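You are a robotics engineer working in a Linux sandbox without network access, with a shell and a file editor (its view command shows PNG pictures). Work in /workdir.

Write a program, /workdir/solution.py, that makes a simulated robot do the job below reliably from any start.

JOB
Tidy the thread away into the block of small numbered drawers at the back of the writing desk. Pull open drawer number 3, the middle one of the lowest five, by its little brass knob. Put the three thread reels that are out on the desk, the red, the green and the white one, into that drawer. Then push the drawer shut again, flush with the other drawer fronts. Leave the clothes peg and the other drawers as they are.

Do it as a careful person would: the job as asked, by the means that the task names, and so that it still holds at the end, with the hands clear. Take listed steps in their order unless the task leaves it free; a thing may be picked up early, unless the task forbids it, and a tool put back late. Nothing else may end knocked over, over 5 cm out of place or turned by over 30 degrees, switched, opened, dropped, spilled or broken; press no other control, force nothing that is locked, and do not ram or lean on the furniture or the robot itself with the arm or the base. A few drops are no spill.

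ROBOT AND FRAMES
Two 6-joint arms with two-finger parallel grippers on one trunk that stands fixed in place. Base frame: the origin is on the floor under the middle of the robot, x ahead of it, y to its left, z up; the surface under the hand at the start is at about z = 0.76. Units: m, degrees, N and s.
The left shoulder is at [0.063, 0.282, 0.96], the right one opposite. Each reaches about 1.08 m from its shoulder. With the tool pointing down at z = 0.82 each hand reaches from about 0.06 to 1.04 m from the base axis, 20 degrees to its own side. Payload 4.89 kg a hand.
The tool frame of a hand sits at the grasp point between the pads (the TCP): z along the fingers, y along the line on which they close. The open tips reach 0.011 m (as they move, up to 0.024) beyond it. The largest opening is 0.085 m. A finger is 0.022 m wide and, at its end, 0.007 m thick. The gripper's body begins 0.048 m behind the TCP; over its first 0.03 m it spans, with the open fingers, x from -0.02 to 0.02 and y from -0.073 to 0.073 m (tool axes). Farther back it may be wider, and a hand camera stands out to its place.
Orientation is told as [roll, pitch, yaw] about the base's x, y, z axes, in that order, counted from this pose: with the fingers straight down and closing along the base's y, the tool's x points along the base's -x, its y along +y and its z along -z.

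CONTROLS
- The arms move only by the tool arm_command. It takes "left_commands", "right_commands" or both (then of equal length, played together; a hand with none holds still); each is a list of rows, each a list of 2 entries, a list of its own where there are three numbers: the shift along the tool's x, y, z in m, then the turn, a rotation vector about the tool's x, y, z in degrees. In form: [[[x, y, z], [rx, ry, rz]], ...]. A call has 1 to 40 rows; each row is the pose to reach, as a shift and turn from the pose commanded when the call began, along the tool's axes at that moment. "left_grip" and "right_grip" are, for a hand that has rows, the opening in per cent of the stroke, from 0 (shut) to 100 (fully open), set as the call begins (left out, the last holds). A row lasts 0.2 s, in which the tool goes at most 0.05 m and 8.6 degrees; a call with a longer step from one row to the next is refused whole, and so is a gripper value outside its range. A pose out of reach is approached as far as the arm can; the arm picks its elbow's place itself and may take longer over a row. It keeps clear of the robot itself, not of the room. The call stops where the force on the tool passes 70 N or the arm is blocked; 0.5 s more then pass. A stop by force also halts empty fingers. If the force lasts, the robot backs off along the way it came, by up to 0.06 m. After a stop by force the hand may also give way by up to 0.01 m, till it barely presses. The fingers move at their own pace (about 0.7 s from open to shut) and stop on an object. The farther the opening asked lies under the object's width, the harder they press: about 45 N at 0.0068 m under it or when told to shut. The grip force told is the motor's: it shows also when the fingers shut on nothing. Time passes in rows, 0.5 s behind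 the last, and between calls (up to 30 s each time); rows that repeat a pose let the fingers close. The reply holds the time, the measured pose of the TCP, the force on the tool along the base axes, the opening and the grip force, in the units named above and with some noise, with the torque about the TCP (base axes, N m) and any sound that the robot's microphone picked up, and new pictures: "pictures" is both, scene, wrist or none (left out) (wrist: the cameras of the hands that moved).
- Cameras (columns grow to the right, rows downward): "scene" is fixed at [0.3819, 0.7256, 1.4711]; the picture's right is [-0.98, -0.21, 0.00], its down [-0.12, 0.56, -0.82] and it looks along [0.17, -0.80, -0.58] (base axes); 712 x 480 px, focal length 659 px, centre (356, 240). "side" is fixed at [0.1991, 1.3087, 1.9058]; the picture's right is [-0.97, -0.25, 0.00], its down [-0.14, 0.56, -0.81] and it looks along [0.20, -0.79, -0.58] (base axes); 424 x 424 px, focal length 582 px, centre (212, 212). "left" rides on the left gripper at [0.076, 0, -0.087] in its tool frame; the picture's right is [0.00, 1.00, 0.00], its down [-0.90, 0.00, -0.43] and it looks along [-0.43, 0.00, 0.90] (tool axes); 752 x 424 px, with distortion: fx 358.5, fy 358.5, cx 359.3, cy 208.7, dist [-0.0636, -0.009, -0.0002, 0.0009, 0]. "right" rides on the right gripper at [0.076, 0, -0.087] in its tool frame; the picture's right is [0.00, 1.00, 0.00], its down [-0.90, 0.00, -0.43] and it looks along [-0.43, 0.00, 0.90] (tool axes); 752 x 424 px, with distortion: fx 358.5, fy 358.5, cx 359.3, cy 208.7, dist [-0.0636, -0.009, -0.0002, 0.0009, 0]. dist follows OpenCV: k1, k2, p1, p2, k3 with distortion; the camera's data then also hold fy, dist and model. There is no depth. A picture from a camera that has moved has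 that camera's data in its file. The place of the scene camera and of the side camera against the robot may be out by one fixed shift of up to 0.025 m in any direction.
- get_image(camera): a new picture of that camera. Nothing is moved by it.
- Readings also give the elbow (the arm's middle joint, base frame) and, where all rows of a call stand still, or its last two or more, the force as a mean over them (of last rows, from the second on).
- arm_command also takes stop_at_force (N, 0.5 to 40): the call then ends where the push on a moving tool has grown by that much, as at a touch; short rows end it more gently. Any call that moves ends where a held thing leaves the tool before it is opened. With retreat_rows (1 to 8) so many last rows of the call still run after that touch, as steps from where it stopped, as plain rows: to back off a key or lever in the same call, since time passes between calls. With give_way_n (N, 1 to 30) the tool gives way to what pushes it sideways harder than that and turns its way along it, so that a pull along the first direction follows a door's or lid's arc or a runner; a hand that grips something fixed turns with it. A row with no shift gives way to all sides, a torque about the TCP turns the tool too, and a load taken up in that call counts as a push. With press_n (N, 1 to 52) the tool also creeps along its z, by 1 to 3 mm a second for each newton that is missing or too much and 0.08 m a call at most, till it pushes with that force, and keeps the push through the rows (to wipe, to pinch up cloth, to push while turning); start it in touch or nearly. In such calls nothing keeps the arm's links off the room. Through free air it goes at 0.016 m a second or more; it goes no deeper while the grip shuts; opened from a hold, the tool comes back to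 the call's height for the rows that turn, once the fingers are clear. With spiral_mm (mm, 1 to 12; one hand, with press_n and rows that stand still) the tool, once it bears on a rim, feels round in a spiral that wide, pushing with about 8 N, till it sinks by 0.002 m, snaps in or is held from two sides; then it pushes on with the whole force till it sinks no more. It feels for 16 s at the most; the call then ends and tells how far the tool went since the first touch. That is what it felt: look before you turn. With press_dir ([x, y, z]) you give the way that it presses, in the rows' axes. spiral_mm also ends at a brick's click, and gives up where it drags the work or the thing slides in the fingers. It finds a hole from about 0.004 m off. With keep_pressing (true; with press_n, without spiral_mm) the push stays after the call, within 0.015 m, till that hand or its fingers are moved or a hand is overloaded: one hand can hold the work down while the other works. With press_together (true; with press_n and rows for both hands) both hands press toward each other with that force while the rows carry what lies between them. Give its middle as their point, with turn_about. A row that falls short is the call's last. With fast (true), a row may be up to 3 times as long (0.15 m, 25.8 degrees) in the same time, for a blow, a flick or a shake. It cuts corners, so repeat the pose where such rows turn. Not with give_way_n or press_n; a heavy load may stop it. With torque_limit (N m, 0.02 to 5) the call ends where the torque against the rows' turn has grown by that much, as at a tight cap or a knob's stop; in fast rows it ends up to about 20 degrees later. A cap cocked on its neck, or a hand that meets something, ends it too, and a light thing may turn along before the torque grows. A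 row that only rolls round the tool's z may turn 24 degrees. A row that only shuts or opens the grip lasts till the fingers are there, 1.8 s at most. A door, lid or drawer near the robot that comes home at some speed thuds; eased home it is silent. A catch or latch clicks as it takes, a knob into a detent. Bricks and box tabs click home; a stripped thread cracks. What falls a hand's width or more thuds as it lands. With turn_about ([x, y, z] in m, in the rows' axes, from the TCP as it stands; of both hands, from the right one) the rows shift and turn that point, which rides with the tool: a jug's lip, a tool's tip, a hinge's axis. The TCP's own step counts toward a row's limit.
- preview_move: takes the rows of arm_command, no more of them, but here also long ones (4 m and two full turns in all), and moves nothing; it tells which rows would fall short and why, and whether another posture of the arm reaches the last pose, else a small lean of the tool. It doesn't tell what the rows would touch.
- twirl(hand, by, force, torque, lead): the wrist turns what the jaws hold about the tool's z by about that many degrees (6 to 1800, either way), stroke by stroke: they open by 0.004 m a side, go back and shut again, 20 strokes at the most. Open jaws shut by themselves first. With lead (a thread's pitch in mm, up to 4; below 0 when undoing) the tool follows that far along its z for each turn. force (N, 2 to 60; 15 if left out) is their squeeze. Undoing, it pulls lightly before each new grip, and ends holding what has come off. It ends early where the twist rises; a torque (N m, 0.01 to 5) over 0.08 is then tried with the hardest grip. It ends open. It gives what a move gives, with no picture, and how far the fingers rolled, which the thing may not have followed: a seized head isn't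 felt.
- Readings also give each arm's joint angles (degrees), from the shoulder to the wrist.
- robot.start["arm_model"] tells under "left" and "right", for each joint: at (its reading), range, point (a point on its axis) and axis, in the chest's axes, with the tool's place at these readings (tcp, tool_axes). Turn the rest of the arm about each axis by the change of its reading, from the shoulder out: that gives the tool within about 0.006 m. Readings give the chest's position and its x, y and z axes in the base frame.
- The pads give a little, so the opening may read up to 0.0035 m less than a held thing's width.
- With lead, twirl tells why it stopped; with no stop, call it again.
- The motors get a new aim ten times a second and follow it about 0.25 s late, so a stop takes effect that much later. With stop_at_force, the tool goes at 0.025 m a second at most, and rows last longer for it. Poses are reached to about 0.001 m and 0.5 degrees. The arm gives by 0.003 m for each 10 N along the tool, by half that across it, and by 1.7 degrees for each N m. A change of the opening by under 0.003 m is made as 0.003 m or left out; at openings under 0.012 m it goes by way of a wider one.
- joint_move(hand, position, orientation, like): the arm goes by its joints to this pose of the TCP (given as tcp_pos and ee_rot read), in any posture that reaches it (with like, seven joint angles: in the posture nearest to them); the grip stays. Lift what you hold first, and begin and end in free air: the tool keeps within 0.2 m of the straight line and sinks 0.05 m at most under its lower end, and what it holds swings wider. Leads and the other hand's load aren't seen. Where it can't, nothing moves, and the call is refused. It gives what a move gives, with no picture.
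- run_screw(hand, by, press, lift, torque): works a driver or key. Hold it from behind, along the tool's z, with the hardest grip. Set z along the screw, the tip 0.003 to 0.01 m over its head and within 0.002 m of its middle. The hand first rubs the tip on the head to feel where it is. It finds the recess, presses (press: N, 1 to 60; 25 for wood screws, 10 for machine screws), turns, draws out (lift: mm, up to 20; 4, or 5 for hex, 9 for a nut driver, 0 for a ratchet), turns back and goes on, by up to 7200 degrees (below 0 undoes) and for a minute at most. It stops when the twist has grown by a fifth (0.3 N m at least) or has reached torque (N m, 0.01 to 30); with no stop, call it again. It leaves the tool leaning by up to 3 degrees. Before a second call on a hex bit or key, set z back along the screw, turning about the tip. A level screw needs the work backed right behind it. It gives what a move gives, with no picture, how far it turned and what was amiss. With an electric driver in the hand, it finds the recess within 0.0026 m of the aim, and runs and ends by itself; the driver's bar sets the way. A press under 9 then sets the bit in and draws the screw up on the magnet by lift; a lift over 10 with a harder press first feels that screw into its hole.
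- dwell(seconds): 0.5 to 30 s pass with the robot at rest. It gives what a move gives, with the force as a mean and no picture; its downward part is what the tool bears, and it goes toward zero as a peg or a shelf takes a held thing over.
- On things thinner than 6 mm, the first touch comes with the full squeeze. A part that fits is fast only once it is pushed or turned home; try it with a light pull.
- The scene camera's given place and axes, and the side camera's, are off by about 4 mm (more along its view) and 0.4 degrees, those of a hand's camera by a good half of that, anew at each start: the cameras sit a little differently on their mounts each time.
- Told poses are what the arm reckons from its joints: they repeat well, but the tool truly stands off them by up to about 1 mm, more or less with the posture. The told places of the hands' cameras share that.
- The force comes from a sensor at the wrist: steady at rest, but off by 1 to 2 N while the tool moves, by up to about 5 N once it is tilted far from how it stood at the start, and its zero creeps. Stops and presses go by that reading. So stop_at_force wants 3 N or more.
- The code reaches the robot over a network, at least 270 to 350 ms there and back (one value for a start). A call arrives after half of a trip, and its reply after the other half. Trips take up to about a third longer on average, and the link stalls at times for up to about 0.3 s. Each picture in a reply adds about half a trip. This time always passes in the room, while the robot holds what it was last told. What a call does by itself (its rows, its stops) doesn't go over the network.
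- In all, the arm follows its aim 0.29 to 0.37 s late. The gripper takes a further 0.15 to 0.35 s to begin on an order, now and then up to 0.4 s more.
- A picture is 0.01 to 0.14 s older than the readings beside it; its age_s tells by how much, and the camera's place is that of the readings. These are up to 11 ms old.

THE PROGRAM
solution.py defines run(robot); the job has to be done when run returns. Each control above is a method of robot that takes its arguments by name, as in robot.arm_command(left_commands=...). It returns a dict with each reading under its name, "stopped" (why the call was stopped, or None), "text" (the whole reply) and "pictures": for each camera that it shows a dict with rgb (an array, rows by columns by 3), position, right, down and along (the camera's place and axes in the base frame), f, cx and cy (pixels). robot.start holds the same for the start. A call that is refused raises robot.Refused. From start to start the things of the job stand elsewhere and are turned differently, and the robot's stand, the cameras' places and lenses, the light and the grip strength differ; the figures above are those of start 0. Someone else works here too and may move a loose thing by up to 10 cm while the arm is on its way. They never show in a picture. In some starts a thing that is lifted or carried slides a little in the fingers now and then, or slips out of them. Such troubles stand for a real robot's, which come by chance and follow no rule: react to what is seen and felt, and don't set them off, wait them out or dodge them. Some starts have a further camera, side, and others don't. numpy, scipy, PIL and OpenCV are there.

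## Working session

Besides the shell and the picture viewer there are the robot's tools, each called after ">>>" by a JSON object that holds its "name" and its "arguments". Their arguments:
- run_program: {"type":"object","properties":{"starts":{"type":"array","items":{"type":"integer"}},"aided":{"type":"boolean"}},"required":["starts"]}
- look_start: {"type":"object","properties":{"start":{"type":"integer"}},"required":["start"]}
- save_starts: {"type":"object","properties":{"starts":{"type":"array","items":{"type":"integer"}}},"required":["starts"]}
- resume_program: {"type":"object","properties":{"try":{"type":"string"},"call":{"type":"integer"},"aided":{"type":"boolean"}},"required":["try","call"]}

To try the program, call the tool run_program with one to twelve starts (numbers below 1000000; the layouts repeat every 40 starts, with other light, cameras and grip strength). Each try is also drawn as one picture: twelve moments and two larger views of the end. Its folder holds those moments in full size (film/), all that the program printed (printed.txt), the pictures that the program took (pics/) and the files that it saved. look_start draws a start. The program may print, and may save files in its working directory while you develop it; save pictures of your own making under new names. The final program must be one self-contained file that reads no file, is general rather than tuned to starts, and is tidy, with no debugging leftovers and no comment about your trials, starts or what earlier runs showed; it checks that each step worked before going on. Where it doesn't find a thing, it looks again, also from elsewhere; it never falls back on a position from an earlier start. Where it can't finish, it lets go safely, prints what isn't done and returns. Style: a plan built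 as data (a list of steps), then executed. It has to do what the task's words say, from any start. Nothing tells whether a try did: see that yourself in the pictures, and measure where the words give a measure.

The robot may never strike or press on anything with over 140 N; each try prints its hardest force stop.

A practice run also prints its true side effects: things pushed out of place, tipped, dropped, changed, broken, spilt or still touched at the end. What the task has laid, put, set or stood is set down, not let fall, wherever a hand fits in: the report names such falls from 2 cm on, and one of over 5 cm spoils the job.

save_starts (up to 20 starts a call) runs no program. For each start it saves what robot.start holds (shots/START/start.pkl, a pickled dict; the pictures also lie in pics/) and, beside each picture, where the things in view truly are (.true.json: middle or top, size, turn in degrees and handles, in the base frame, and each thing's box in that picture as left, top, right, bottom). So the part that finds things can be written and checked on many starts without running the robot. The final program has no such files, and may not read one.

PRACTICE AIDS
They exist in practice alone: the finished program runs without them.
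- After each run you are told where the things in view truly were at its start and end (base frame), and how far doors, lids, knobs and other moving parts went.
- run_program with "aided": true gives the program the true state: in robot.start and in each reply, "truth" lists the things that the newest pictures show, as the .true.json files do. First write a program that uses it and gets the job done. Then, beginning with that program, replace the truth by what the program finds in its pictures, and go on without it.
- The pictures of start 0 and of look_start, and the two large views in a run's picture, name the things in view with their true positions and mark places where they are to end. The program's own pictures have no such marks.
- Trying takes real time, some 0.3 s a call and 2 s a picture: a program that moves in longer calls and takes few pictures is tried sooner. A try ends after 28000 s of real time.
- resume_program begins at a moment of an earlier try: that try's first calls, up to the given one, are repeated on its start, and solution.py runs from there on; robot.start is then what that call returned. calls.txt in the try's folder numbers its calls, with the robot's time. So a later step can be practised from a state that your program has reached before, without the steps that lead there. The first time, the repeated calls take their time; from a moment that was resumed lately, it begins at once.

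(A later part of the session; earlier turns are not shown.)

>>> {"name": "run_program", "arguments": {"starts": [0,5,24], "aided": true}}

```text
start 0: the program ran to its end; ended at 992 s after 399 calls; force stops 0; side effects: none; picture: runs/006_start0/film.png
truly, at the start (base frame, m): sewing drawer number three middle [0.798, 0.17, 0.815], slid to 0.0 (shut 0.0, open 0.133); thread reel middle [0.495, 0.071, 0.781], turned -70.0 degrees; thread reel middle [0.608, 0.065, 0.781], turned -59.0 degrees; thread reel middle [0.582, -0.01, 0.781], turned -99.0 degrees; sewing drawer number twelve middle [0.798, 0.35, 1.045], slid to 0.0 (shut 0.0, open 0.133); sewing drawer number fifteen middle [0.798, -0.187, 1.045], slid to 0.0 (shut 0.0, open 0.133); sewing drawer number fourteen middle [0.798, -0.009, 1.045], slid to 0.0 (shut 0.0, open 0.133); sewing drawer number thirteen middle [0.798, 0.17, 1.045], slid to 0.0 (shut 0.0, open 0.133); sewing drawer number ten middle [0.798, -0.187, 0.93], slid to 0.0 (shut 0.0, open 0.133); thread reel middle [0.841, -0.036, 1.034], turned -91.0 degrees; sewing drawer number seven middle [0.798, 0.35, 0.93], slid to 0.0 (shut 0.0, open 0.133); sewing drawer number nine middle [0.798, -0.009, 0.93], slid to 0.0 (shut 0.0, open 0.133); sewing drawer number eleven middle [0.798, 0.529, 1.045], slid to 0.0 (shut 0.0, open 0.133); sewing drawer number eight middle [0.798, 0.17, 0.93], slid to 0.0 (shut 0.0, open 0.133); thread reel middle [0.841, 0.502, 1.034], turned -90.0 degrees; clothes peg middle [0.455, -0.2, 0.765], turned -90.0 degrees
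truly, at the end (base frame, m): sewing drawer number three middle [0.679, 0.17, 0.815], slid to 0.1184 (shut 0.0, open 0.133); thread reel middle [0.696, 0.166, 0.804], turned -71.0 degrees; inside of the sewing drawer number three top [0.723, 0.17, 0.783], turned -90.0 degrees; thread reel middle [0.618, -0.069, 0.781], turned -59.0 degrees; thread reel middle [0.47, 0.17, 0.781], turned -98.0 degrees; thread reel middle [0.723, 0.143, 0.804], turned -87.0 degrees; thread reel middle [0.723, 0.199, 0.804], turned -97.0 degrees; desk fan vanes middle [0.703, -0.45, 1.025], turned to 0.0 degrees (shut 0.0, open 180.0); sewing drawer number eight middle [0.798, 0.17, 0.93], slid to 0.0 (shut 0.0, open 0.133); sewing drawer number thirteen middle [0.798, 0.17, 1.045], slid to 0.0 (shut 0.0, open 0.133); top desk drawer middle [0.586, 0.42, 0.606], slid to 0.0 (shut 0.0, open 0.351); sewing drawer number two middle [0.798, 0.35, 0.815], slid to 0.0 (shut 0.0, open 0.133); sewing drawer number four middle [0.798, -0.009, 0.815], slid to 0.0 (shut 0.0, open 0.133); thread reel middle [0.842, 0.197, 0.919], turned -96.0 degrees; sewing drawer number seven middle [0.798, 0.35, 0.93], slid to 0.0 (shut 0.0, open 0.133); sewing drawer number nine middle [0.798, -0.009, 0.93], slid to 0.0 (shut 0.0, open 0.133)
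truly, parts that move: sewing drawer number three slides from 0 (shut) to 133 (open) mm: 0 at the start, 0 to 132.6 on the way, 118.4 at the end; sewing drawer number twelve slides from 0 (shut) to 133 (open) mm: 0 at the start, 0 to 0 on the way, 0 at the end; sewing drawer number fifteen slides from 0 (shut) to 133 (open) mm: 0 at the start, 0 to 0 on the way, 0 at the end; sewing drawer number fourteen slides from 0 (shut) to 133 (open) mm: 0 at the start, 0 to 0 on the way, 0 at the end; sewing drawer number thirteen slides from 0 (shut) to 133 (open) mm: 0 at the start, 0 to 0 on the way, 0 at the end; sewing drawer number ten slides from 0 (shut) to 133 (open) mm: 0 at the start, 0 to 0 on the way, 0 at the end; sewing drawer number seven slides from 0 (shut) to 133 (open) mm: 0 at the start, 0 to 0 on the way, 0 at the end; sewing drawer number nine slides from 0 (shut) to 133 (open) mm: 0 at the start, 0 to 0 on the way, 0 at the end
Done: draw the hands back.
Done: find the block of drawers.
Done: measure where drawer 3 is.
Trying again: the reel is no longer where it was.
Done: clear the way and pull drawer 3 open.
Trying again: the reel did not come to rest where it should.
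Trying again: the reel did not come to rest where it should.
Trying again: the reel did not come to rest where it should.
Trying again: the reel did not come to rest where it should.
Trying again: the reel did not come to rest where it should.
Trying again: the reel did not come to rest where it should.
Trying again: the reel did not come to rest where it should.
Trying again: the reel did not come to rest where it should.
Trying again: the reel did not come to rest where it should.
Trying again: the reel did not come to rest where it should.
Trying again: the reel did not come to rest where it should.
Trying again: the reel did not come to rest where it should.
Trying again: the reel did not come to rest where it should.
Trying again: the reel did not come to rest where it should.
Trying again: the reel did not come to rest where it should.
Trying again: the reel did not come to rest where it should.
Trying again: the reel did not come to rest where it should.
Trying again: the reel did not come to rest where it should.
Trying again: the reel did not come to rest where it should.
Not done: put the three reels into the drawer; push the drawer shut; take the hands clear.

start 5: the program ran to its end; ended at 895 s after 351 calls; force stops 0; side effects: none; picture: runs/006_start5/film.png
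truly, at the start (base frame, m): sewing drawer number three middle [0.848, 0.02, 0.815], slid to 0.0 (shut 0.0, open 0.133); thread reel middle [0.617, -0.158, 0.781], turned 37.0 degrees; thread reel middle [0.546, -0.162, 0.781], turned -109.0 degrees; thread reel middle [0.644, -0.397, 0.781], turned 137.0 degrees; sewing drawer number fifteen middle [0.848, -0.338, 1.045], slid to 0.0 (shut 0.0, open 0.133); sewing drawer number fourteen middle [0.848, -0.159, 1.045], slid to 0.0 (shut 0.0, open 0.133); thread reel middle [0.893, -0.31, 1.034], turned -92.0 degrees; thread reel middle [0.89, -0.364, 1.034], turned -93.0 degrees; thread reel middle [0.891, -0.186, 1.034], turned -91.0 degrees; sewing drawer number ten middle [0.848, -0.338, 0.93], slid to 0.0 (shut 0.0, open 0.133); sewing drawer number nine middle [0.848, -0.159, 0.93], slid to 0.0 (shut 0.0, open 0.133); thread reel middle [0.892, -0.132, 1.034], turned -88.0 degrees; desk fan vanes middle [0.753, -0.6, 1.025], turned to 0.0 degrees (shut 0.0, open 180.0); clothes peg middle [0.55, -0.41, 0.765], turned -90.0 degrees; sewing drawer number thirteen middle [0.848, 0.02, 1.045], slid to 0.0 (shut 0.0, open 0.133); sewing drawer number twelve middle [0.848, 0.199, 1.045], slid to 0.0 (shut 0.0, open 0.133)
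truly, at the end (base frame, m): sewing drawer number three middle [0.715, 0.02, 0.815], slid to 0.1325 (shut 0.0, open 0.133); thread reel middle [0.73, 0.026, 0.804], turned 38.0 degrees; inside of the sewing drawer number three top [0.759, 0.02, 0.783], turned -90.0 degrees; thread reel middle [0.704, 0.064, 0.804], turned -106.0 degrees; thread reel middle [0.67, 0.201, 0.781], turned 172.0 degrees; thread reel middle [0.758, 0.048, 0.804], turned -98.0 degrees; sewing drawer number two middle [0.848, 0.199, 0.815], slid to 0.0 (shut 0.0, open 0.133); sewing drawer number seven middle [0.848, 0.199, 0.93], slid to 0.0 (shut 0.0, open 0.133); thread reel middle [0.759, -0.007, 0.804], turned -87.0 degrees; sewing drawer number twelve middle [0.848, 0.199, 1.045], slid to 0.0 (shut 0.0, open 0.133); sewing drawer number one middle [0.848, 0.378, 0.815], slid to 0.0 (shut 0.0, open 0.133); sewing drawer number six middle [0.848, 0.378, 0.93], slid to 0.0 (shut 0.0, open 0.133); sewing drawer number eight middle [0.848, 0.02, 0.93], slid to 0.0 (shut 0.0, open 0.133); top desk drawer middle [0.636, 0.27, 0.606], slid to 0.0 (shut 0.0, open 0.351); desk fan vanes middle [0.753, -0.6, 1.025], turned to 0.0 degrees (shut 0.0, open 180.0); thread reel middle [0.893, 0.173, 1.034], turned -92.0 degrees
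truly, parts that move: sewing drawer number three slides from 0 (shut) to 133 (open) mm: 0 at the start, 0 to 132.6 on the way, 132.5 at the end; sewing drawer number fifteen slides from 0 (shut) to 133 (open) mm: 0 at the start, 0 to 0 on the way, 0 at the end; sewing drawer number fourteen slides from 0 (shut) to 133 (open) mm: 0 at the start, 0 to 0 on the way, 0 at the end; sewing drawer number ten slides from 0 (shut) to 133 (open) mm: 0 at the start, 0 to 0 on the way, 0 at the end; sewing drawer number nine slides from 0 (shut) to 133 (open) mm: 0 at the start, 0 to 0 on the way, 0 at the end; desk fan vanes turns from 0 (shut) to 180 (open) degrees: 0 at the start, 0 to 0 on the way, 0 at the end; sewing drawer number thirteen slides from 0 (shut) to 133 (open) mm: 0 at the start, 0 to 0 on the way, 0 at the end; sewing drawer number twelve slides from 0 (shut) to 133 (open) mm: 0 at the start, 0 to 0 on the way, 0 at the end
Done: draw the hands back.
Done: find the block of drawers.
Done: measure where drawer 3 is.
Done: clear the way and pull drawer 3 open.
Trying again: the reel is no longer where it was.
Trying again: the reel is no longer where it was.
Trying again: the reel did not come to rest where it should.
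Trying again: the reel did not come to rest where it should.
Trying again: the reel did not come to rest where it should.
Trying again: the reel did not come to rest where it should.
Trying again: the reel did not come to rest where it should.
Trying again: the reel did not come to rest where it should.
Trying again: the reel did not come to rest where it should.
Trying again: the reel did not come to rest where it should.
Trying again: the reel did not come to rest where it should.
Trying again: the reel did not come to rest where it should.
Trying again: the reel did not come to rest where it should.
Trying again: the reel did not come to rest where it should.
Trying again: the reel did not come to rest where it should.
Trying again: the reel did not come to rest where it should.
Trying again: the reel did not come to rest where it should.
Not done: put the three reels into the drawer; push the drawer shut; take the hands clear.

start 24: the program ran to its end; ended at 941 s after 372 calls; force stops 0; side effects: none; picture: runs/006_start24/film.png
truly, at the start (base frame, m): sewing drawer number three middle [0.848, 0.17, 0.815], slid to 0.0 (shut 0.0, open 0.133); thread reel middle [0.736, -0.043, 0.781], turned -6.0 degrees; thread reel middle [0.665, -0.018, 0.781], turned 83.0 degrees; thread reel middle [0.537, -0.186, 0.781], turned 172.0 degrees; sewing drawer number thirteen middle [0.848, 0.17, 1.045], slid to 0.0 (shut 0.0, open 0.133); sewing drawer number fifteen middle [0.848, -0.188, 1.045], slid to 0.0 (shut 0.0, open 0.133); sewing drawer number twelve middle [0.848, 0.349, 1.045], slid to 0.0 (shut 0.0, open 0.133); desk fan vanes middle [0.753, -0.45, 1.025], turned to 0.0 degrees (shut 0.0, open 180.0); sewing drawer number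 eight middle [0.848, 0.17, 0.93], slid to 0.0 (shut 0.0, open 0.133); sewing drawer number fourteen middle [0.848, -0.009, 1.045], slid to 0.0 (shut 0.0, open 0.133); sewing drawer number seven middle [0.848, 0.349, 0.93], slid to 0.0 (shut 0.0, open 0.133); sewing drawer number ten middle [0.848, -0.188, 0.93], slid to 0.0 (shut 0.0, open 0.133); clothes peg middle [0.622, -0.2, 0.765], turned -90.0 degrees
truly, at the end (base frame, m): sewing drawer number three middle [0.715, 0.17, 0.815], slid to 0.1325 (shut 0.0, open 0.133); thread reel middle [0.67, -0.009, 0.781], turned -47.0 degrees; inside of the sewing drawer number three top [0.759, 0.17, 0.783], turned -90.0 degrees; thread reel middle [0.521, 0.172, 0.775], turned 89.0 degrees; thread reel middle [0.734, 0.155, 0.804], turned 161.0 degrees; sewing drawer number four middle [0.848, -0.009, 0.815], slid to 0.0 (shut 0.0, open 0.133); thread reel middle [0.765, 0.14, 0.804], turned -90.0 degrees; sewing drawer number nine middle [0.848, -0.009, 0.93], slid to 0.0 (shut 0.0, open 0.133); clothes peg middle [0.622, -0.2, 0.765], turned -90.0 degrees; thread reel middle [0.758, 0.198, 0.804], turned -98.0 degrees; sewing drawer number fourteen middle [0.848, -0.009, 1.045], slid to 0.0 (shut 0.0, open 0.133); sewing drawer number five middle [0.848, -0.188, 0.815], slid to 0.0 (shut 0.0, open 0.133); sewing drawer number ten middle [0.848, -0.188, 0.93], slid to 0.0 (shut 0.0, open 0.133); sewing drawer number eight middle [0.848, 0.17, 0.93], slid to 0.0 (shut 0.0, open 0.133); desk fan vanes middle [0.753, -0.45, 1.025], turned to 0.0 degrees (shut 0.0, open 180.0); sewing drawer number fifteen middle [0.848, -0.188, 1.045], slid to 0.0 (shut 0.0, open 0.133)
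truly, parts that move: sewing drawer number three slides from 0 (shut) to 133 (open) mm: 0 at the start, 0 to 132.6 on the way, 132.5 at the end; sewing drawer number thirteen slides from 0 (shut) to 133 (open) mm: 0 at the start, 0 to 0 on the way, 0 at the end; sewing drawer number fifteen slides from 0 (shut) to 133 (open) mm: 0 at the start, 0 to 0 on the way, 0 at the end; sewing drawer number twelve slides from 0 (shut) to 133 (open) mm: 0 at the start, 0 to 0 on the way, 0 at the end; desk fan vanes turns from 0 (shut) to 180 (open) degrees: 0 at the start, 0 to 0 on the way, 0 at the end; sewing drawer number eight slides from 0 (shut) to 133 (open) mm: 0 at the start, 0 to 0 on the way, 0 at the end; sewing drawer number fourteen slides from 0 (shut) to 133 (open) mm: 0 at the start, 0 to 0 on the way, 0 at the end; sewing drawer number seven slides from 0 (shut) to 133 (open) mm: 0 at the start, 0 to 0 on the way, 0 at the end
Done: draw the hands back.
Done: find the block of drawers.
Done: measure where drawer 3 is.
Done: clear the way and pull drawer 3 open.
Trying again: the reel did not come to rest where it should.
Trying again: the reel did not come to rest where it should.
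Trying again: the reel did not come to rest where it should.
Trying again: the reel did not come to rest where it should.
Trying again: the reel did not come to rest where it should.
Trying again: the reel is no longer where it was.
  return _methods._mean(a, axis=axis, dtype=dtype,
  ret = ret.dtype.type(ret / rcount)
Trying again: the reel did not come to rest where it should.
Trying again: the reel did not come to rest where it should.
Trying again: the reel did not come to rest where it should.
Trying again: the reel did not come to rest where it should.
Trying again: the reel did not come to rest where it should.
Trying again: the reel did not come to rest where it should.
Trying again: the reel did not come to rest where it should.
Trying again: the reel did not come to rest where it should.
Trying again: the reel did not come to rest where it should.
Trying again: the reel did not come to rest where it should.
Trying again: the reel did not come to rest where it should.
Trying again: the reel did not come to rest where it should.
Trying again: the reel did not come to rest where it should.
Not done: put the three reels into the drawer; push the drawer shut; take the hands clear.
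```

```bash
cd /workdir; for s in 0 5 24; do echo == $s; grep -E '^PLACE_DESK' runs/006_start$s/trace.txt | tail -1 | cut -c1-80;  grep -E '^(LOOK_INSIDE|CHOOSE|LOOK_AT_FRONT)|stow/set_down.*STOP' runs/006_start$s/trace.txt | head -9 | cut -c1-190; done
```

```text
== 0
PLACE_DESK #2 (True, array([ 0.7386,  0.1708, -0.0436]), array([-0.0006, -0.0009
LOOK_AT_FRONT #7 (np.float64(-0.0004353394998011795), 0.0) cpu 0.9
LOOK_AT_FRONT #8 (np.float64(0.1325054859110232), 0.13249996169480333) cpu 1.0
LOOK_INSIDE #9 (['U[-31. -27.] err[-1.9  0.3] t0', 'U[-32.  28.] err[-1.9 -0.2] t0', 'U[-89. -15.] err[-59.4  12.9] t0', 'U[-83.  41.] err[-52.9  12.8] t0'], 'stowed', 0) cpu 0.1
CHOOSE_BERTH #9 [ 0.052 -0.002 14.     0.   ] cpu 1.4
  125.8 l stow_reels/stow/set_down 24 [-0.0637 -0.0025  0.8283] [0.2, -14.1, -0.4] op 0.0307 F [0.6, 0.6, 2.0] STOP stopped in row 14 (left hand): the force on the tool changed by as much as
LOOK_INSIDE #12 (['U[-60.  -2.] err[-1.4  0.3] t0', 'U[-31. -27.] err[-1.9  0.3] t0', 'U[-32.  28.] err[-1.9 -0.2] t0', 'U[-85.  33.] err[-26.4  35.8] t0', 'U[-83. -37.] err[-24.5 -34.7] t0'
CHOOSE_BERTH #12 [ 0.052 -0.002 14.     0.   ] cpu 1.3
  160.4 l stow_reels/stow/set_down 21 [-0.0633 -0.0023  0.8698] [0.1, -13.9, -0.1] op 0.0307 F [0.8, 0.8, 1.6] STOP stopped in row 18 (left hand): the force on the tool changed by as much as
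CHOOSE_BERTH #15 [ 0.052 -0.002 14.     0.   ] cpu 1.4
== 5
PLACE_DESK #2 (True, array([ 0.7882,  0.0205, -0.0666]), array([ 0.0017, -0.0001
LOOK_AT_FRONT #4 (np.float64(6.655522810739001e-05), 0.0) cpu 0.7
LOOK_AT_FRONT #5 (np.float64(0.13239913162267003), 0.133) cpu 0.6
LOOK_INSIDE #6 (['U[-32. -27.] err[-2.8  0.6] t0', 'U[-32.  29.] err[-2.2  1.6] t0', 'U[-79. -33.] err[-50.3  -5.9] t0', 'U[-82.  31.] err[-52.2   3.6] t0'], 'stowed', 0) cpu 0.1
CHOOSE_BERTH #6 [ 0.028   0.038   0.     18.6667] cpu 1.3
  85.3 l stow_reels/stow/set_down 24 [-0.0855  0.024   0.83  ] [18.5, -0.2, -0.1] op 0.0304 F [0.1, -1.9, 3.2] STOP stopped in row 17 (left hand): the force on the tool changed by as much as
LOOK_INSIDE #9 (['U[-84.  43.] err[-0.2  0.1] t0', 'U[-32. -27.] err[-2.8  0.1] t0', 'U[-33.  29.] err[-2.7  1.1] t0', 'U[-85. -33.] err[-56.3  -5.9] t0'], 'stowed', 1) cpu 0.2
CHOOSE_BERTH #9 [ 0.052  0.006 14.     0.   ] cpu 1.4
  125.1 l stow_reels/stow/set_down 24 [-0.064   0.0055  0.8281] [0.1, -13.9, -0.1] op 0.0312 F [0.2, -0.4, 1.4] STOP stopped in row 17 (left hand): the force on the tool changed by as much a
LOOK_INSIDE #12 (['U[-60.   7.] err[-1.2  1.1] t0', 'U[-85.  44.] err[-0.7  0.1] t0', 'U[-32. -27.] err[-2.8  0.6] t0', 'U[-32.  29.] err[-2.2  1.1] t0', 'U[-95. -18.] err[-35.8 -23.3] t0'],
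== 24
PLACE_DESK #2 (True, array([0.788 , 0.1704, 0.0337]), array([-0.0008, -0.0004, -
LOOK_AT_FRONT #4 (np.float64(-0.00010001339780885132), 0.0) cpu 1.0
LOOK_AT_FRONT #5 (np.float64(0.1328082145743826), 0.13299980076937615) cpu 1.1
LOOK_INSIDE #6 (['U[-32. -28.] err[-3.  -0.6] t0', 'U[-32.  28.] err[-2.5 -0.1] t0', 'U[-87. -29.] err[-58.   -2.2] t0', 'U[-82.  30.] err[-52.5   1.8] t0'], 'stowed', 0) cpu 0.1
CHOOSE_BERTH #6 [ 0.054  -0.014  14.     -2.6667] cpu 1.3
  81.3 l stow_reels/stow/set_down 21 [-0.0614 -0.0099  0.8745] [-2.5, -14.2, 0.5] op 0.0312 F [0.6, 0.3, -1.0] STOP stopped in row 17 (left hand): the force on the tool changed by as much as
CHOOSE_BERTH #9 [ 0.054  -0.014  14.     -2.6667] cpu 1.3
  131.3 l stow_reels/stow/set_down 24 [-0.0621 -0.0118  0.8284] [-2.7, -13.9, 0.6] op 0.0308 F [0.7, 0.8, 0.7] STOP stopped in row 17 (left hand): the force on the tool changed by as much as
LOOK_INSIDE #12 (['U[-58. -13.] err[-1.  -0.1] t0', 'U[-25. -30.] err[-2.   0.4] t0', 'U[-32.  28.] err[-2.  -0.1] t0', 'U[-99. -14.] err[-42.5  -0.7] t0', 'U[-85. -39.] err[-28.  -25.7] t0'
CHOOSE_BERTH #12 [ 0.054  -0.014  14.     -2.6667] cpu 1.3
```

```bash
cd /workdir; ls dev runs; cat dev/build.sh; wc -l dev/p*.py; cat dev/p1.py
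```

```text
dev:
a.png
b.png
build.sh
common.py
labels.pkl
m0.png
m1.png
m2.png
m3.png
mini.py
mont.py
p1.py
p2.py
p3.py
p4.py
sol.py
spy.py
t1.py
t2.py
t3.py
t4.py
x1.py

runs:
003_start4
004_start4
005_start37
006_start0
006_start24
006_start5
#!/bin/bash
# build.sh [extra dev files]: no arguments = the clean final program
cd /workdir; cat dev/p1.py dev/p2.py dev/p3.py dev/p4.py > dev/sol.py; cat dev/sol.py "$@" > solution.py; python3 -m py_compile solution.py; wc -l solution.py
  182 dev/p1.py
  253 dev/p2.py
  193 dev/p3.py
  372 dev/p4.py
 1000 total
"""Put the three thread reels away in drawer 3 of the block on the writing desk.

Places are given in the desk frame unless named otherwise: its origin lies on the floor under
the middle of drawer 3's shut front, x points into the block, y to the left and z up.
"""
from dataclasses import dataclass
from functools import cache
from itertools import pairwise, product

import cv2
import numpy as np
from scipy.optimize import least_squares
from scipy.spatial.transform import Rotation

# The furniture, in metres.
DESK_Z = 0.76
DESK_X = (-0.355, 0.0)
DESK_Y = (-0.765, 0.465)
COLUMN_PITCH, ROW_PITCH = 0.179, 0.115
LABEL_Z, LABEL_HALF = 0.854, np.array([0.015, 0.009])
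LABELS = np.array([[0.0, column * COLUMN_PITCH, LABEL_Z + row * ROW_PITCH]
                   for row in range(3) for column in (2, 1, 0, -1, -2)])
OUR_LABEL = 2

EX, EY, EZ = np.eye(3)


def turn(axis, degrees):
    return Rotation.from_rotvec(np.asarray(axis, float) * degrees, degrees=True).as_matrix()


# ---------------------------------------------------------------- cameras

class View:
    """A picture with its camera, placed in the desk frame and set right by the mount's error."""

    def __init__(self, picture, desk=(0.0, 0.0, 0.0), mount=(0.0,) * 6):
        axes = np.column_stack([picture[k] for k in ("right", "down", "along")])
        to_desk = turn(EZ, -desk[2])
        self.position = to_desk @ (picture["position"] + axes @ mount[:3] - [desk[0], desk[1], 0])
        self.axes = to_desk @ axes @ turn(mount[3:], 1.0)
        self.focal = np.array([picture["f"], picture.get("fy", picture["f"])])
        self.centre = np.array([picture["cx"], picture["cy"]])
        self.dist = np.array(picture.get("dist", np.zeros(5)), float)
        self.rgb = picture["rgb"]

    def project(self, points):
        """Pixels of points; those out of the lens's field land far outside the picture."""
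        local = (np.asarray(points) - self.position) @ self.axes
        depth = np.maximum(local[..., 2], 1e-3)
        x, y = local[..., 0] / depth, local[..., 1] / depth
        k1, k2, p1, p2, k3 = self.dist
        r2 = np.minimum(x * x + y * y, 2.5)
        gain = 1 + r2 * (k1 + r2 * (k2 + r2 * k3))
        skew = 2 * np.clip(p1 * y + p2 * x, -0.05, 0.05)
        plane = np.stack([x * (gain + skew) + p2 * r2, y * (gain + skew) + p1 * r2], -1)
        return plane * self.focal + self.centre

    def rays(self, pixels):
        plane = ((np.asarray(pixels, float) - self.centre) / self.focal).reshape(-1, 1, 2)
        plane = cv2.undistortPointsIter(plane, np.eye(3), self.dist, None, None,
                                        (cv2.TERM_CRITERIA_COUNT, 20, 0))[:, 0]
        return np.column_stack([plane, np.ones(len(plane))]) @ self.axes.T

    def on_level(self, pixels, z):
        rays = self.rays(pixels)
        return self.position + rays * ((z - self.position[2]) / np.minimum(rays[:, 2:], -1e-3))

    def holds(self, pixels, border=2):
        height, width = self.rgb.shape[:2]
        return np.all((pixels >= border) & (pixels <= [width - 1 - border, height - 1 - border]), -1)


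def sample(image, pixels):
    """Image values at an array of pixel positions that has two or more leading dimensions."""
    flat = pixels.reshape(pixels.shape[0], -1, 2).astype(np.float32)
    values = cv2.remap(image, flat, None, cv2.INTER_LINEAR, borderMode=cv2.BORDER_REPLICATE)
    return values.reshape(pixels.shape[:-1] + image.shape[2:])


# ---------------------------------------------------------------- finding the block

def whiteness(rgb):
    return rgb[..., 1:].astype(np.float32).mean(-1)


def white_patches(view, z):
    """Places of the white patches on dark wood that, at this height, are as wide as a label."""
    white = cv2.GaussianBlur(view.rgb.min(-1).astype(np.float32), (0, 0), 0.8)
    ground = cv2.medianBlur(view.rgb.min(-1), 81)
    mask = ((white - ground > 45) & (ground < 90)).astype(np.uint8)
    mask = cv2.morphologyEx(mask, cv2.MORPH_CLOSE, np.ones((3, 5), np.uint8))
    crowding = cv2.blur(mask.astype(np.float32), (121, 121))
    places = []
    for contour in cv2.findContours(mask, cv2.RETR_EXTERNAL, cv2.CHAIN_APPROX_SIMPLE)[0]:
        hull = cv2.convexHull(contour)
        m = cv2.moments(hull)
        if m["m00"] < 40 or cv2.contourArea(contour) < 0.6 * m["m00"]:
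            continue
        middle = np.array([m["m10"], m["m01"]]) / m["m00"]
        half_width = [m["m00"] / np.ptp(hull[:, 0, 1]) / 2, 0]
        ends = view.on_level([middle - half_width, middle + half_width], z)
        if (0.7 < np.linalg.norm(ends[0] - ends[1]) / (2 * LABEL_HALF[0]) < 1.3
                and crowding[int(middle[1]), int(middle[0])] < 0.25):
            places.append(ends.mean(0)[:2])
    return places


def measure_label(view, white, place, reach):
    """Pixel of the middle of a wholly visible label within reach of a place, or None."""
    step, band = 0.0005, 5
    half = np.round(LABEL_HALF / step).astype(int)
    ys, zs = (np.arange(-n, n + 1) * step for n in half + band + int(reach / step))
    if not view.holds(view.project(place), 12):
        return None
    pixels = view.project(place + zs[:, None, None] * EZ + ys[None, :, None] * EY)
    patch = sample(white, pixels)
    ramps = [np.arange(-n - band, n + band + 1) for n in half]
    contrasts = []
    for axis, side in product((0, 1), (-1, 1)):
        inward = half[axis] - side * ramps[axis]
        across = np.sign(inward) * (abs(inward) <= band) / band
        along = (abs(ramps[1 - axis]) <= half[1 - axis]) / (2 * half[1 - axis] + 1)
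        kernel = np.outer(across, along) if axis else np.outer(along, across)
        contrasts.append(cv2.matchTemplate(patch, kernel.astype(np.float32), cv2.TM_CCORR))
    total = np.mean(contrasts, 0)
    row, column = np.unravel_index(total.argmax(), total.shape)
    weakest = min(contrast[row, column] for contrast in contrasts)
    within = 0 < row < total.shape[0] - 1 and 0 < column < total.shape[1] - 1
    if not within or weakest < max(25.0, 0.5 * total.max()):
        return None
    weight = np.maximum(total - 0.85 * total.max(), 0)
    inner = pixels[half[1] + band:-half[1] - band, half[0] + band:-half[0] - band]
    return np.tensordot(weight, inner, 2) / weight.sum()


def measure_labels(view, reach, skip=()):
    white = whiteness(view.rgb)
    found = {i: measure_label(view, white, place, reach)
             for i, place in enumerate(LABELS) if i not in skip}
    return {i: pixel for i, pixel in found.items() if pixel is not None}


def guess_desk(pictures):
    """The desk's x, y and yaw in the base frame that put the most labels on white patches."""
    nowhere = [np.array([9.0, 9.0])]
    rows = [np.array(sum((white_patches(View(p), z) for p in pictures), nowhere))
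            for z in LABELS[::5, 2]]
    best, best_score = None, 3.5
    for yaw in np.arange(-30, 30.1, 1.0):
        line = LABELS[:5, 1:2] * turn(EZ, yaw)[:2, 1]
        origins = (np.vstack(rows)[:, None] - line).reshape(-1, 2)
        score = 0
        for seen in rows:
            gap = np.linalg.norm((origins[:, None] + line)[:, :, None] - seen, axis=-1).min(1)
            score = score + np.maximum(1 - (gap / 0.02) ** 2, 0).sum(-1)
        if score.max() > best_score:
            best, best_score = np.append(origins[score.argmax()], yaw), score.max()
    if best is None:
        return None
    shifted = [best + n * COLUMN_PITCH * turn(EZ, best[2])[:, 1] for n in (0, -1, 1)]
    return max(shifted, key=lambda d: sum(len(measure_labels(View(p, d), 0.02)) for p in pictures))


def fit_desk(sightings, desk):
    """Fit the desk's place and both cameras' mount errors to (hand, picture, labels) sightings."""
    spread = np.tile([0.002] * 3 + [0.25] * 3, 2)

    def split(values):
        return values[:3], {"left": values[3:9] * spread[:6], "right": values[9:] * spread[:6]}

    def misfit(values):
        place, mounts = split(values)
        parts = [values[3:]]
        for hand, picture, labels in sightings:
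            expected = View(picture, place, mounts[hand]).project(LABELS[list(labels)])
            parts.append((expected - list(labels.values())).ravel() / 0.6)
        return np.concatenate(parts)

    fit = least_squares(misfit, np.append(desk, np.zeros(12)), loss="soft_l1", f_scale=2.0,
                        x_scale=[0.002, 0.002, 0.3] + [1.0] * 12)
    return split(fit.x)
```

```bash
cd /workdir; cat dev/p2.py
```

```text
# ---------------------------------------------------------------- shapes

REEL_RADIUS, REEL_LENGTH, THREAD_RADIUS, FLANGE = 0.016, 0.042, 0.013, 0.003
FRONT_HALF_WIDTH, FRONT_THICKNESS, FRONT_TOP = 0.088, 0.020, 0.873
KNOB_Z, KNOB_LENGTH, KNOB_RADIUS = 0.81, 0.025, 0.012
FLOOR_Z, RIM_Z, INNER_HALF_WIDTH, TRAVEL = 0.783, 0.859, 0.068, 0.133
BLOCK = ((0.0, -0.455, DESK_Z), (0.3, 0.455, 1.15))
FAN = (((-0.11, -0.76, 0.885), (0.15, -0.48, 1.17)), ((-0.11, -0.74, DESK_Z), (0.15, -0.5, 0.885)))
FULL_OPENING = 0.0853


@dataclass
class Pose:
    position: np.ndarray
    axes: np.ndarray

    def moved(self, shift):
        return Pose(self.position + shift, self.axes)

    def backed(self, distance):
        return self.moved(-distance * self.axes[:, 2])

    def carry(self, points):
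        return self.position + points @ self.axes.T

    def steps_to(self, goal, shift, degrees):
        """Poses on the straight way to the goal, no farther apart than the shift and the turn."""
        spin = Rotation.from_matrix(self.axes.T @ goal.axes).as_rotvec(degrees=True)
        way = goal.position - self.position
        count = 1 + int(max(np.linalg.norm(way) / shift, np.linalg.norm(spin) / degrees))
        return [Pose(self.position + way * share, self.axes @ turn(spin, share))
                for share in np.arange(1, count + 1) / count]


@dataclass(eq=False)
class Reel:
    centre: np.ndarray
    axis: np.ndarray

    @property
    def upright(self):
        return abs(self.axis[2]) > 0.7

    def distance(self, points):
        offset = points - self.centre
        along = offset @ self.axis
        out = np.linalg.norm(offset - along[:, None] * self.axis, axis=1) - REEL_RADIUS
        over = abs(along) - REEL_LENGTH / 2
        return np.hypot(out.clip(0), over.clip(0)) + np.maximum(out, over).clip(None, 0)


def hand_axes(tilt, yaw=0.0):
    """Fingers down and closing along y, then tilted to point ahead, then turned about z."""
    return turn(EZ, yaw) @ turn(EY, -tilt) @ np.diag([-1.0, 1.0, -1.0])


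def corners(low, high):
    return np.array(list(product(*zip(low, high))))


def circles(centres, axes, radius, count=20):
    """Points on circles round the given centres and axes."""
    first = np.cross(axes, np.where(abs(axes[..., 2:]) > 0.7, EX, EZ))
    first /= np.linalg.norm(first, axis=-1, keepdims=True)
    angle = np.linspace(0, 2 * np.pi, count, endpoint=False)[:, None]
    return centres[..., None, :] + radius * (np.cos(angle) * first[..., None, :]
                                             + np.sin(angle) * np.cross(axes, first)[..., None, :])


def tip_reach(opening):
    """How far the finger tips stand out beyond the TCP: they swing on 57 mm links."""
    return np.sqrt(0.057 ** 2 - (opening / 2 - 0.0064) ** 2) - 0.033


def hand_parts(opening):
    """The gripper's convex parts in the tool frame, each as the eight corners of a prism."""
    def prism(x, upper, lower):
        return np.array([[a, y, z] for a in x for *span, z in (upper, lower) for y in span])

    gap, tip = opening / 2, tip_reach(opening)
    finger = [
        prism((-0.011, 0.011), (gap, gap + 0.007, tip - 0.038), (gap, gap + 0.007, tip)),
        prism((-0.008, 0.008), (gap, gap + 0.013, tip - 0.038), (gap, gap + 0.013, tip - 0.006)),
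        prism((-0.014, 0.014), (gap, gap + 0.026, tip - 0.044), (gap, gap + 0.013, tip - 0.038)),
        prism((-0.014, 0.014), (0.035, 0.067, tip - 0.1), (gap, gap + 0.031, tip - 0.047)),
        prism((-0.02, 0.02), (0.0, 0.038, -0.082), (gap, gap + 0.013, tip - 0.047)),
    ]
    body = [corners((-0.02, -0.038, -0.102), (0.02, 0.038, -0.048)),
            corners((-0.055, -0.017, -0.119), (-0.03, 0.017, -0.081)),
            corners((0.04, -0.022, -0.115), (0.099, 0.022, -0.082))]
    return finger + [part * [1, -1, 1] for part in finger] + body


# ---------------------------------------------------------------- finding the reels

class Survey:
    """A picture laid out on the desk top, as far as nothing hides the desk in it."""

    CELL = 0.001
    LEVEL = DESK_Z + REEL_LENGTH / 2
    CORNER = np.array([DESK_X[0] - 0.07, DESK_Y[0] - 0.07])
    SHAPE = (500, 1370)
    WINDOW = 60

    def __init__(self, view, blockers):
        self.view = view
        rows, columns = np.indices(self.SHAPE)
        pixels = view.project(self.place(np.stack([rows, columns], -1), self.LEVEL))
        seen = np.zeros(self.SHAPE, np.uint8)
        self.paint(seen, self.cells(corners((DESK_X[0], DESK_Y[0], DESK_Z),
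                                            (DESK_X[1] + 0.03, DESK_Y[1], DESK_Z))), 1)
        hidden = np.zeros(view.rgb.shape[:2], np.uint8)
        for points in blockers:
            self.paint(hidden, view.project(points).clip(-5000, 5000), 1)
        hidden = cv2.dilate(hidden, np.ones((21, 21), np.uint8))
        self.seen = (seen > 0) & view.holds(pixels) & (sample(hidden, pixels) == 0)
        colour = np.log(sample(view.rgb, pixels).astype(np.float32) + 20)
        red, green, blue = np.moveaxis(colour, -1, 0)
        self.tint = np.dstack([green - red, 0.7 * (blue - green), 0.4 * green])

    def place(self, cells, z):
        return np.concatenate([self.CORNER + cells * self.CELL,
                               np.full(cells.shape[:-1] + (1,), z)], -1)

    def cells(self, points):
        """Where points show on the layout, as column and row."""
        eye = self.view.position
        share = (self.LEVEL - eye[2]) / (points[..., 2:] - eye[2])
        return ((eye[:2] + (points - eye)[..., :2] * share - self.CORNER) / self.CELL)[..., ::-1]

    @staticmethod
    def paint(image, outline, value):
        hull = cv2.convexHull(np.round(outline * 16).astype(np.int32, order="C"))
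        cv2.fillConvexPoly(image, hull, value, shift=4)

    def shows(self, points):
        columns, rows = np.round(self.cells(points)).astype(int).T
        return self.seen[rows.clip(0, self.SHAPE[0] - 1), columns.clip(0, self.SHAPE[1] - 1)]

    def shows_whole(self, reel, margin=0.0):
        ends = reel.centre + np.outer((-0.5, 0.5), REEL_LENGTH * reel.axis)
        sight = self.view.position - reel.centre
        return (self.shows(circles(ends, reel.axis, REEL_RADIUS + margin).reshape(-1, 3)).mean() > 0.92
                and sight[2] > 0.55 * np.linalg.norm(sight))

    def pale_spots(self):
        """Cells of things that are paler or greener than the wood round them."""
        if not self.seen.any():
            return self.seen
        pale = self.tint[..., 0]
        small = np.where(self.seen, pale, np.median(pale[self.seen]))[::3, ::3]
        wood = cv2.medianBlur(((small + 1.5) * 120).clip(0, 255).astype(np.uint8), 41)
        wood = cv2.resize(wood, self.SHAPE[::-1]) / 120 - 1.5
        return self.seen & (cv2.GaussianBlur(pale, (0, 0), 1.0) - wood > 0.14)

    def fit(self, contrast, origin, centres, axes):
        """For each pose, the share of the picture's contrast that a reel there explains."""
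        axes = axes * np.where(((self.view.position - centres) * axes).sum(-1) < 0, -1, 1)[:, None]
        end, inner = REEL_LENGTH / 2, REEL_LENGTH / 2 - FLANGE
        outlines = [np.concatenate([self.cells(circles(centres + h * axes, axes, radius - 0.0005))
                                    for h in heights], 1) - origin
                    for radius, heights in ((REEL_RADIUS, (-end, -inner)),
                                            (THREAD_RADIUS, (-inner, inner)),
                                            (REEL_RADIUS, (inner, end)))]
        gains, drawings = [], np.zeros((len(centres),) + contrast.shape[:2], np.uint8)
        for drawing, far, thread, near in zip(drawings, *outlines):
            gain = 0.0
            for part, outline in enumerate((far, thread, near), 1):
                self.paint(drawing, outline, part)
            for part in (1, 2, 3):
                mask = (drawing == part).view(np.uint8)
                pale, blue, bright, _ = cv2.mean(contrast, mask)
                strength = pale ** 2 + blue ** 2 + bright ** 2
                gain += cv2.countNonZero(mask) * strength * (1 if part == 2 else np.sign(pale))
            gains.append(gain)
        best = int(np.argmax(gains))
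        return gains[best], best, drawings[best]

    def search(self, contrast, origin, cell, upright):
        """The best fitting upright or lying reel near a cell, by ever finer trials."""
        height = DESK_Z + (REEL_LENGTH / 2 if upright else REEL_RADIUS)
        best = np.append(cell, 0.0)
        for step, count, angle in ((4, 5, 18), (2, 2, 8), (1, 1, 4), (1, 1, 3), (0.4, 1, 1.5)):
            ramp = np.arange(-count, count + 1)
            trials = best + list(product(ramp * step, ramp * step, [0] if upright else ramp * angle))
            heading = np.radians(trials[:, 2:])
            axes = np.tile(EZ, (len(trials), 1)) if upright else (np.cos(heading) * EX
                                                                  + np.sin(heading) * EY)
            centres = self.place(trials[:, :2], height)
            gain, index, drawing = self.fit(contrast, origin, centres, axes)
            best = trials[index]
        return gain, Reel(centres[index], axes[index]), drawing

    def find(self):
        """The reels in view, and the places of whatever else lies on the desk."""
        spots = self.pale_spots()
        open_spots, unexplained, reels = spots.copy(), self.seen.copy(), []
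        for _ in range(10):
            amount = cv2.boxFilter(open_spots.astype(np.float32), -1, (41, 41), normalize=False)
            amount = cv2.blur(amount, (15, 15))
            cell = np.array(np.unravel_index(amount.argmax(), self.SHAPE))
            if amount.max() < 70:
                break
            low = np.maximum(cell - self.WINDOW, 0)
            window = tuple(slice(a, b + self.WINDOW) for a, b in zip(low, cell))
            usable = unexplained[window]
            contrast = self.tint[window] - np.median(self.tint[window][usable], 0)
            contrast[..., 2] = contrast[..., 2].clip(0)
            contrast *= usable[..., None]
            strength = np.linalg.norm(contrast, axis=-1, keepdims=True)
            contrast *= np.minimum(1, 0.4 / (strength + 1e-6))
            fits = [self.search(contrast, low[::-1], cell, upright) for upright in (True, False)]
            _, reel, drawing = max(fits, key=lambda fit: fit[0])
            face = np.mean(spots[window][drawing == 3] & usable[drawing == 3])
            filled = np.mean(strength[drawing > 0] > 0.14)
            self.log = getattr(self, "log", []) + [(reel, fits[0][0], fits[1][0], face, filled, amount.max())]
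            if face > 0.6 and filled > 0.8 and self.shows_whole(reel):
                reels.append(reel)
                unexplained[window] &= cv2.dilate(drawing, np.ones((5, 5), np.uint8)) == 0
                open_spots &= unexplained
            else:
                open_spots[tuple(slice(max(c - 22, 0), c + 23) for c in cell)] = False
        rest = cv2.erode((spots & unexplained).view(np.uint8), np.ones((3, 3), np.uint8))
        return reels, self.place(np.argwhere(rest)[::20], DESK_Z)


def reels_in_drawer(view, pulled):
    """The reels that stand in the open drawer: their tops are brighter than all round them."""
    step, top, front = 0.0005, FLOOR_Z + REEL_LENGTH, FRONT_THICKNESS - pulled
    xs, ys = np.arange(front - 0.01, 0.01, step), np.arange(-0.08, 0.08, step)
    pixels = view.project(xs[:, None, None] * EX + ys[None, :, None] * EY + top * EZ)
    light = sample(view.rgb[..., :2].astype(np.float32).sum(-1), pixels)
    light = np.log(cv2.GaussianBlur(light, (0, 0), 2.0) + 10)
    eye = view.position
    hidden = front + (front - eye[0]) * (FRONT_TOP - top) / (eye[2] - FRONT_TOP) + 0.003
    total, count = np.zeros_like(light), np.zeros_like(light)
    for way in circles(np.zeros(3), EZ, 1.0, 36)[:, :2]:
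        inner, outer = (np.roll(light, -np.round(way * (REEL_RADIUS + d) / step).astype(int), (0, 1))
                        for d in (-0.002, 0.0015))
        shown = (xs + way[0] * REEL_RADIUS > hidden)[:, None]
        total += shown * (inner - outer) / (abs(inner - outer) + 0.06)
        count += shown
    score = total / np.maximum(count, 18)
    score *= (xs > front + REEL_RADIUS - 0.003)[:, None] & (xs < -0.012)[:, None]
    score *= abs(ys) < INNER_HALF_WIDTH - REEL_RADIUS + 0.003
    reels = []
    while score.max() > 0.4:
        row, column = np.unravel_index(score.argmax(), score.shape)
        reels.append(Reel(np.array([xs[row], ys[column], top - REEL_LENGTH / 2]), EZ))
        score[np.hypot(xs[:, None] - xs[row], ys - ys[column]) < 1.8 * REEL_RADIUS] = 0
    return reels
```

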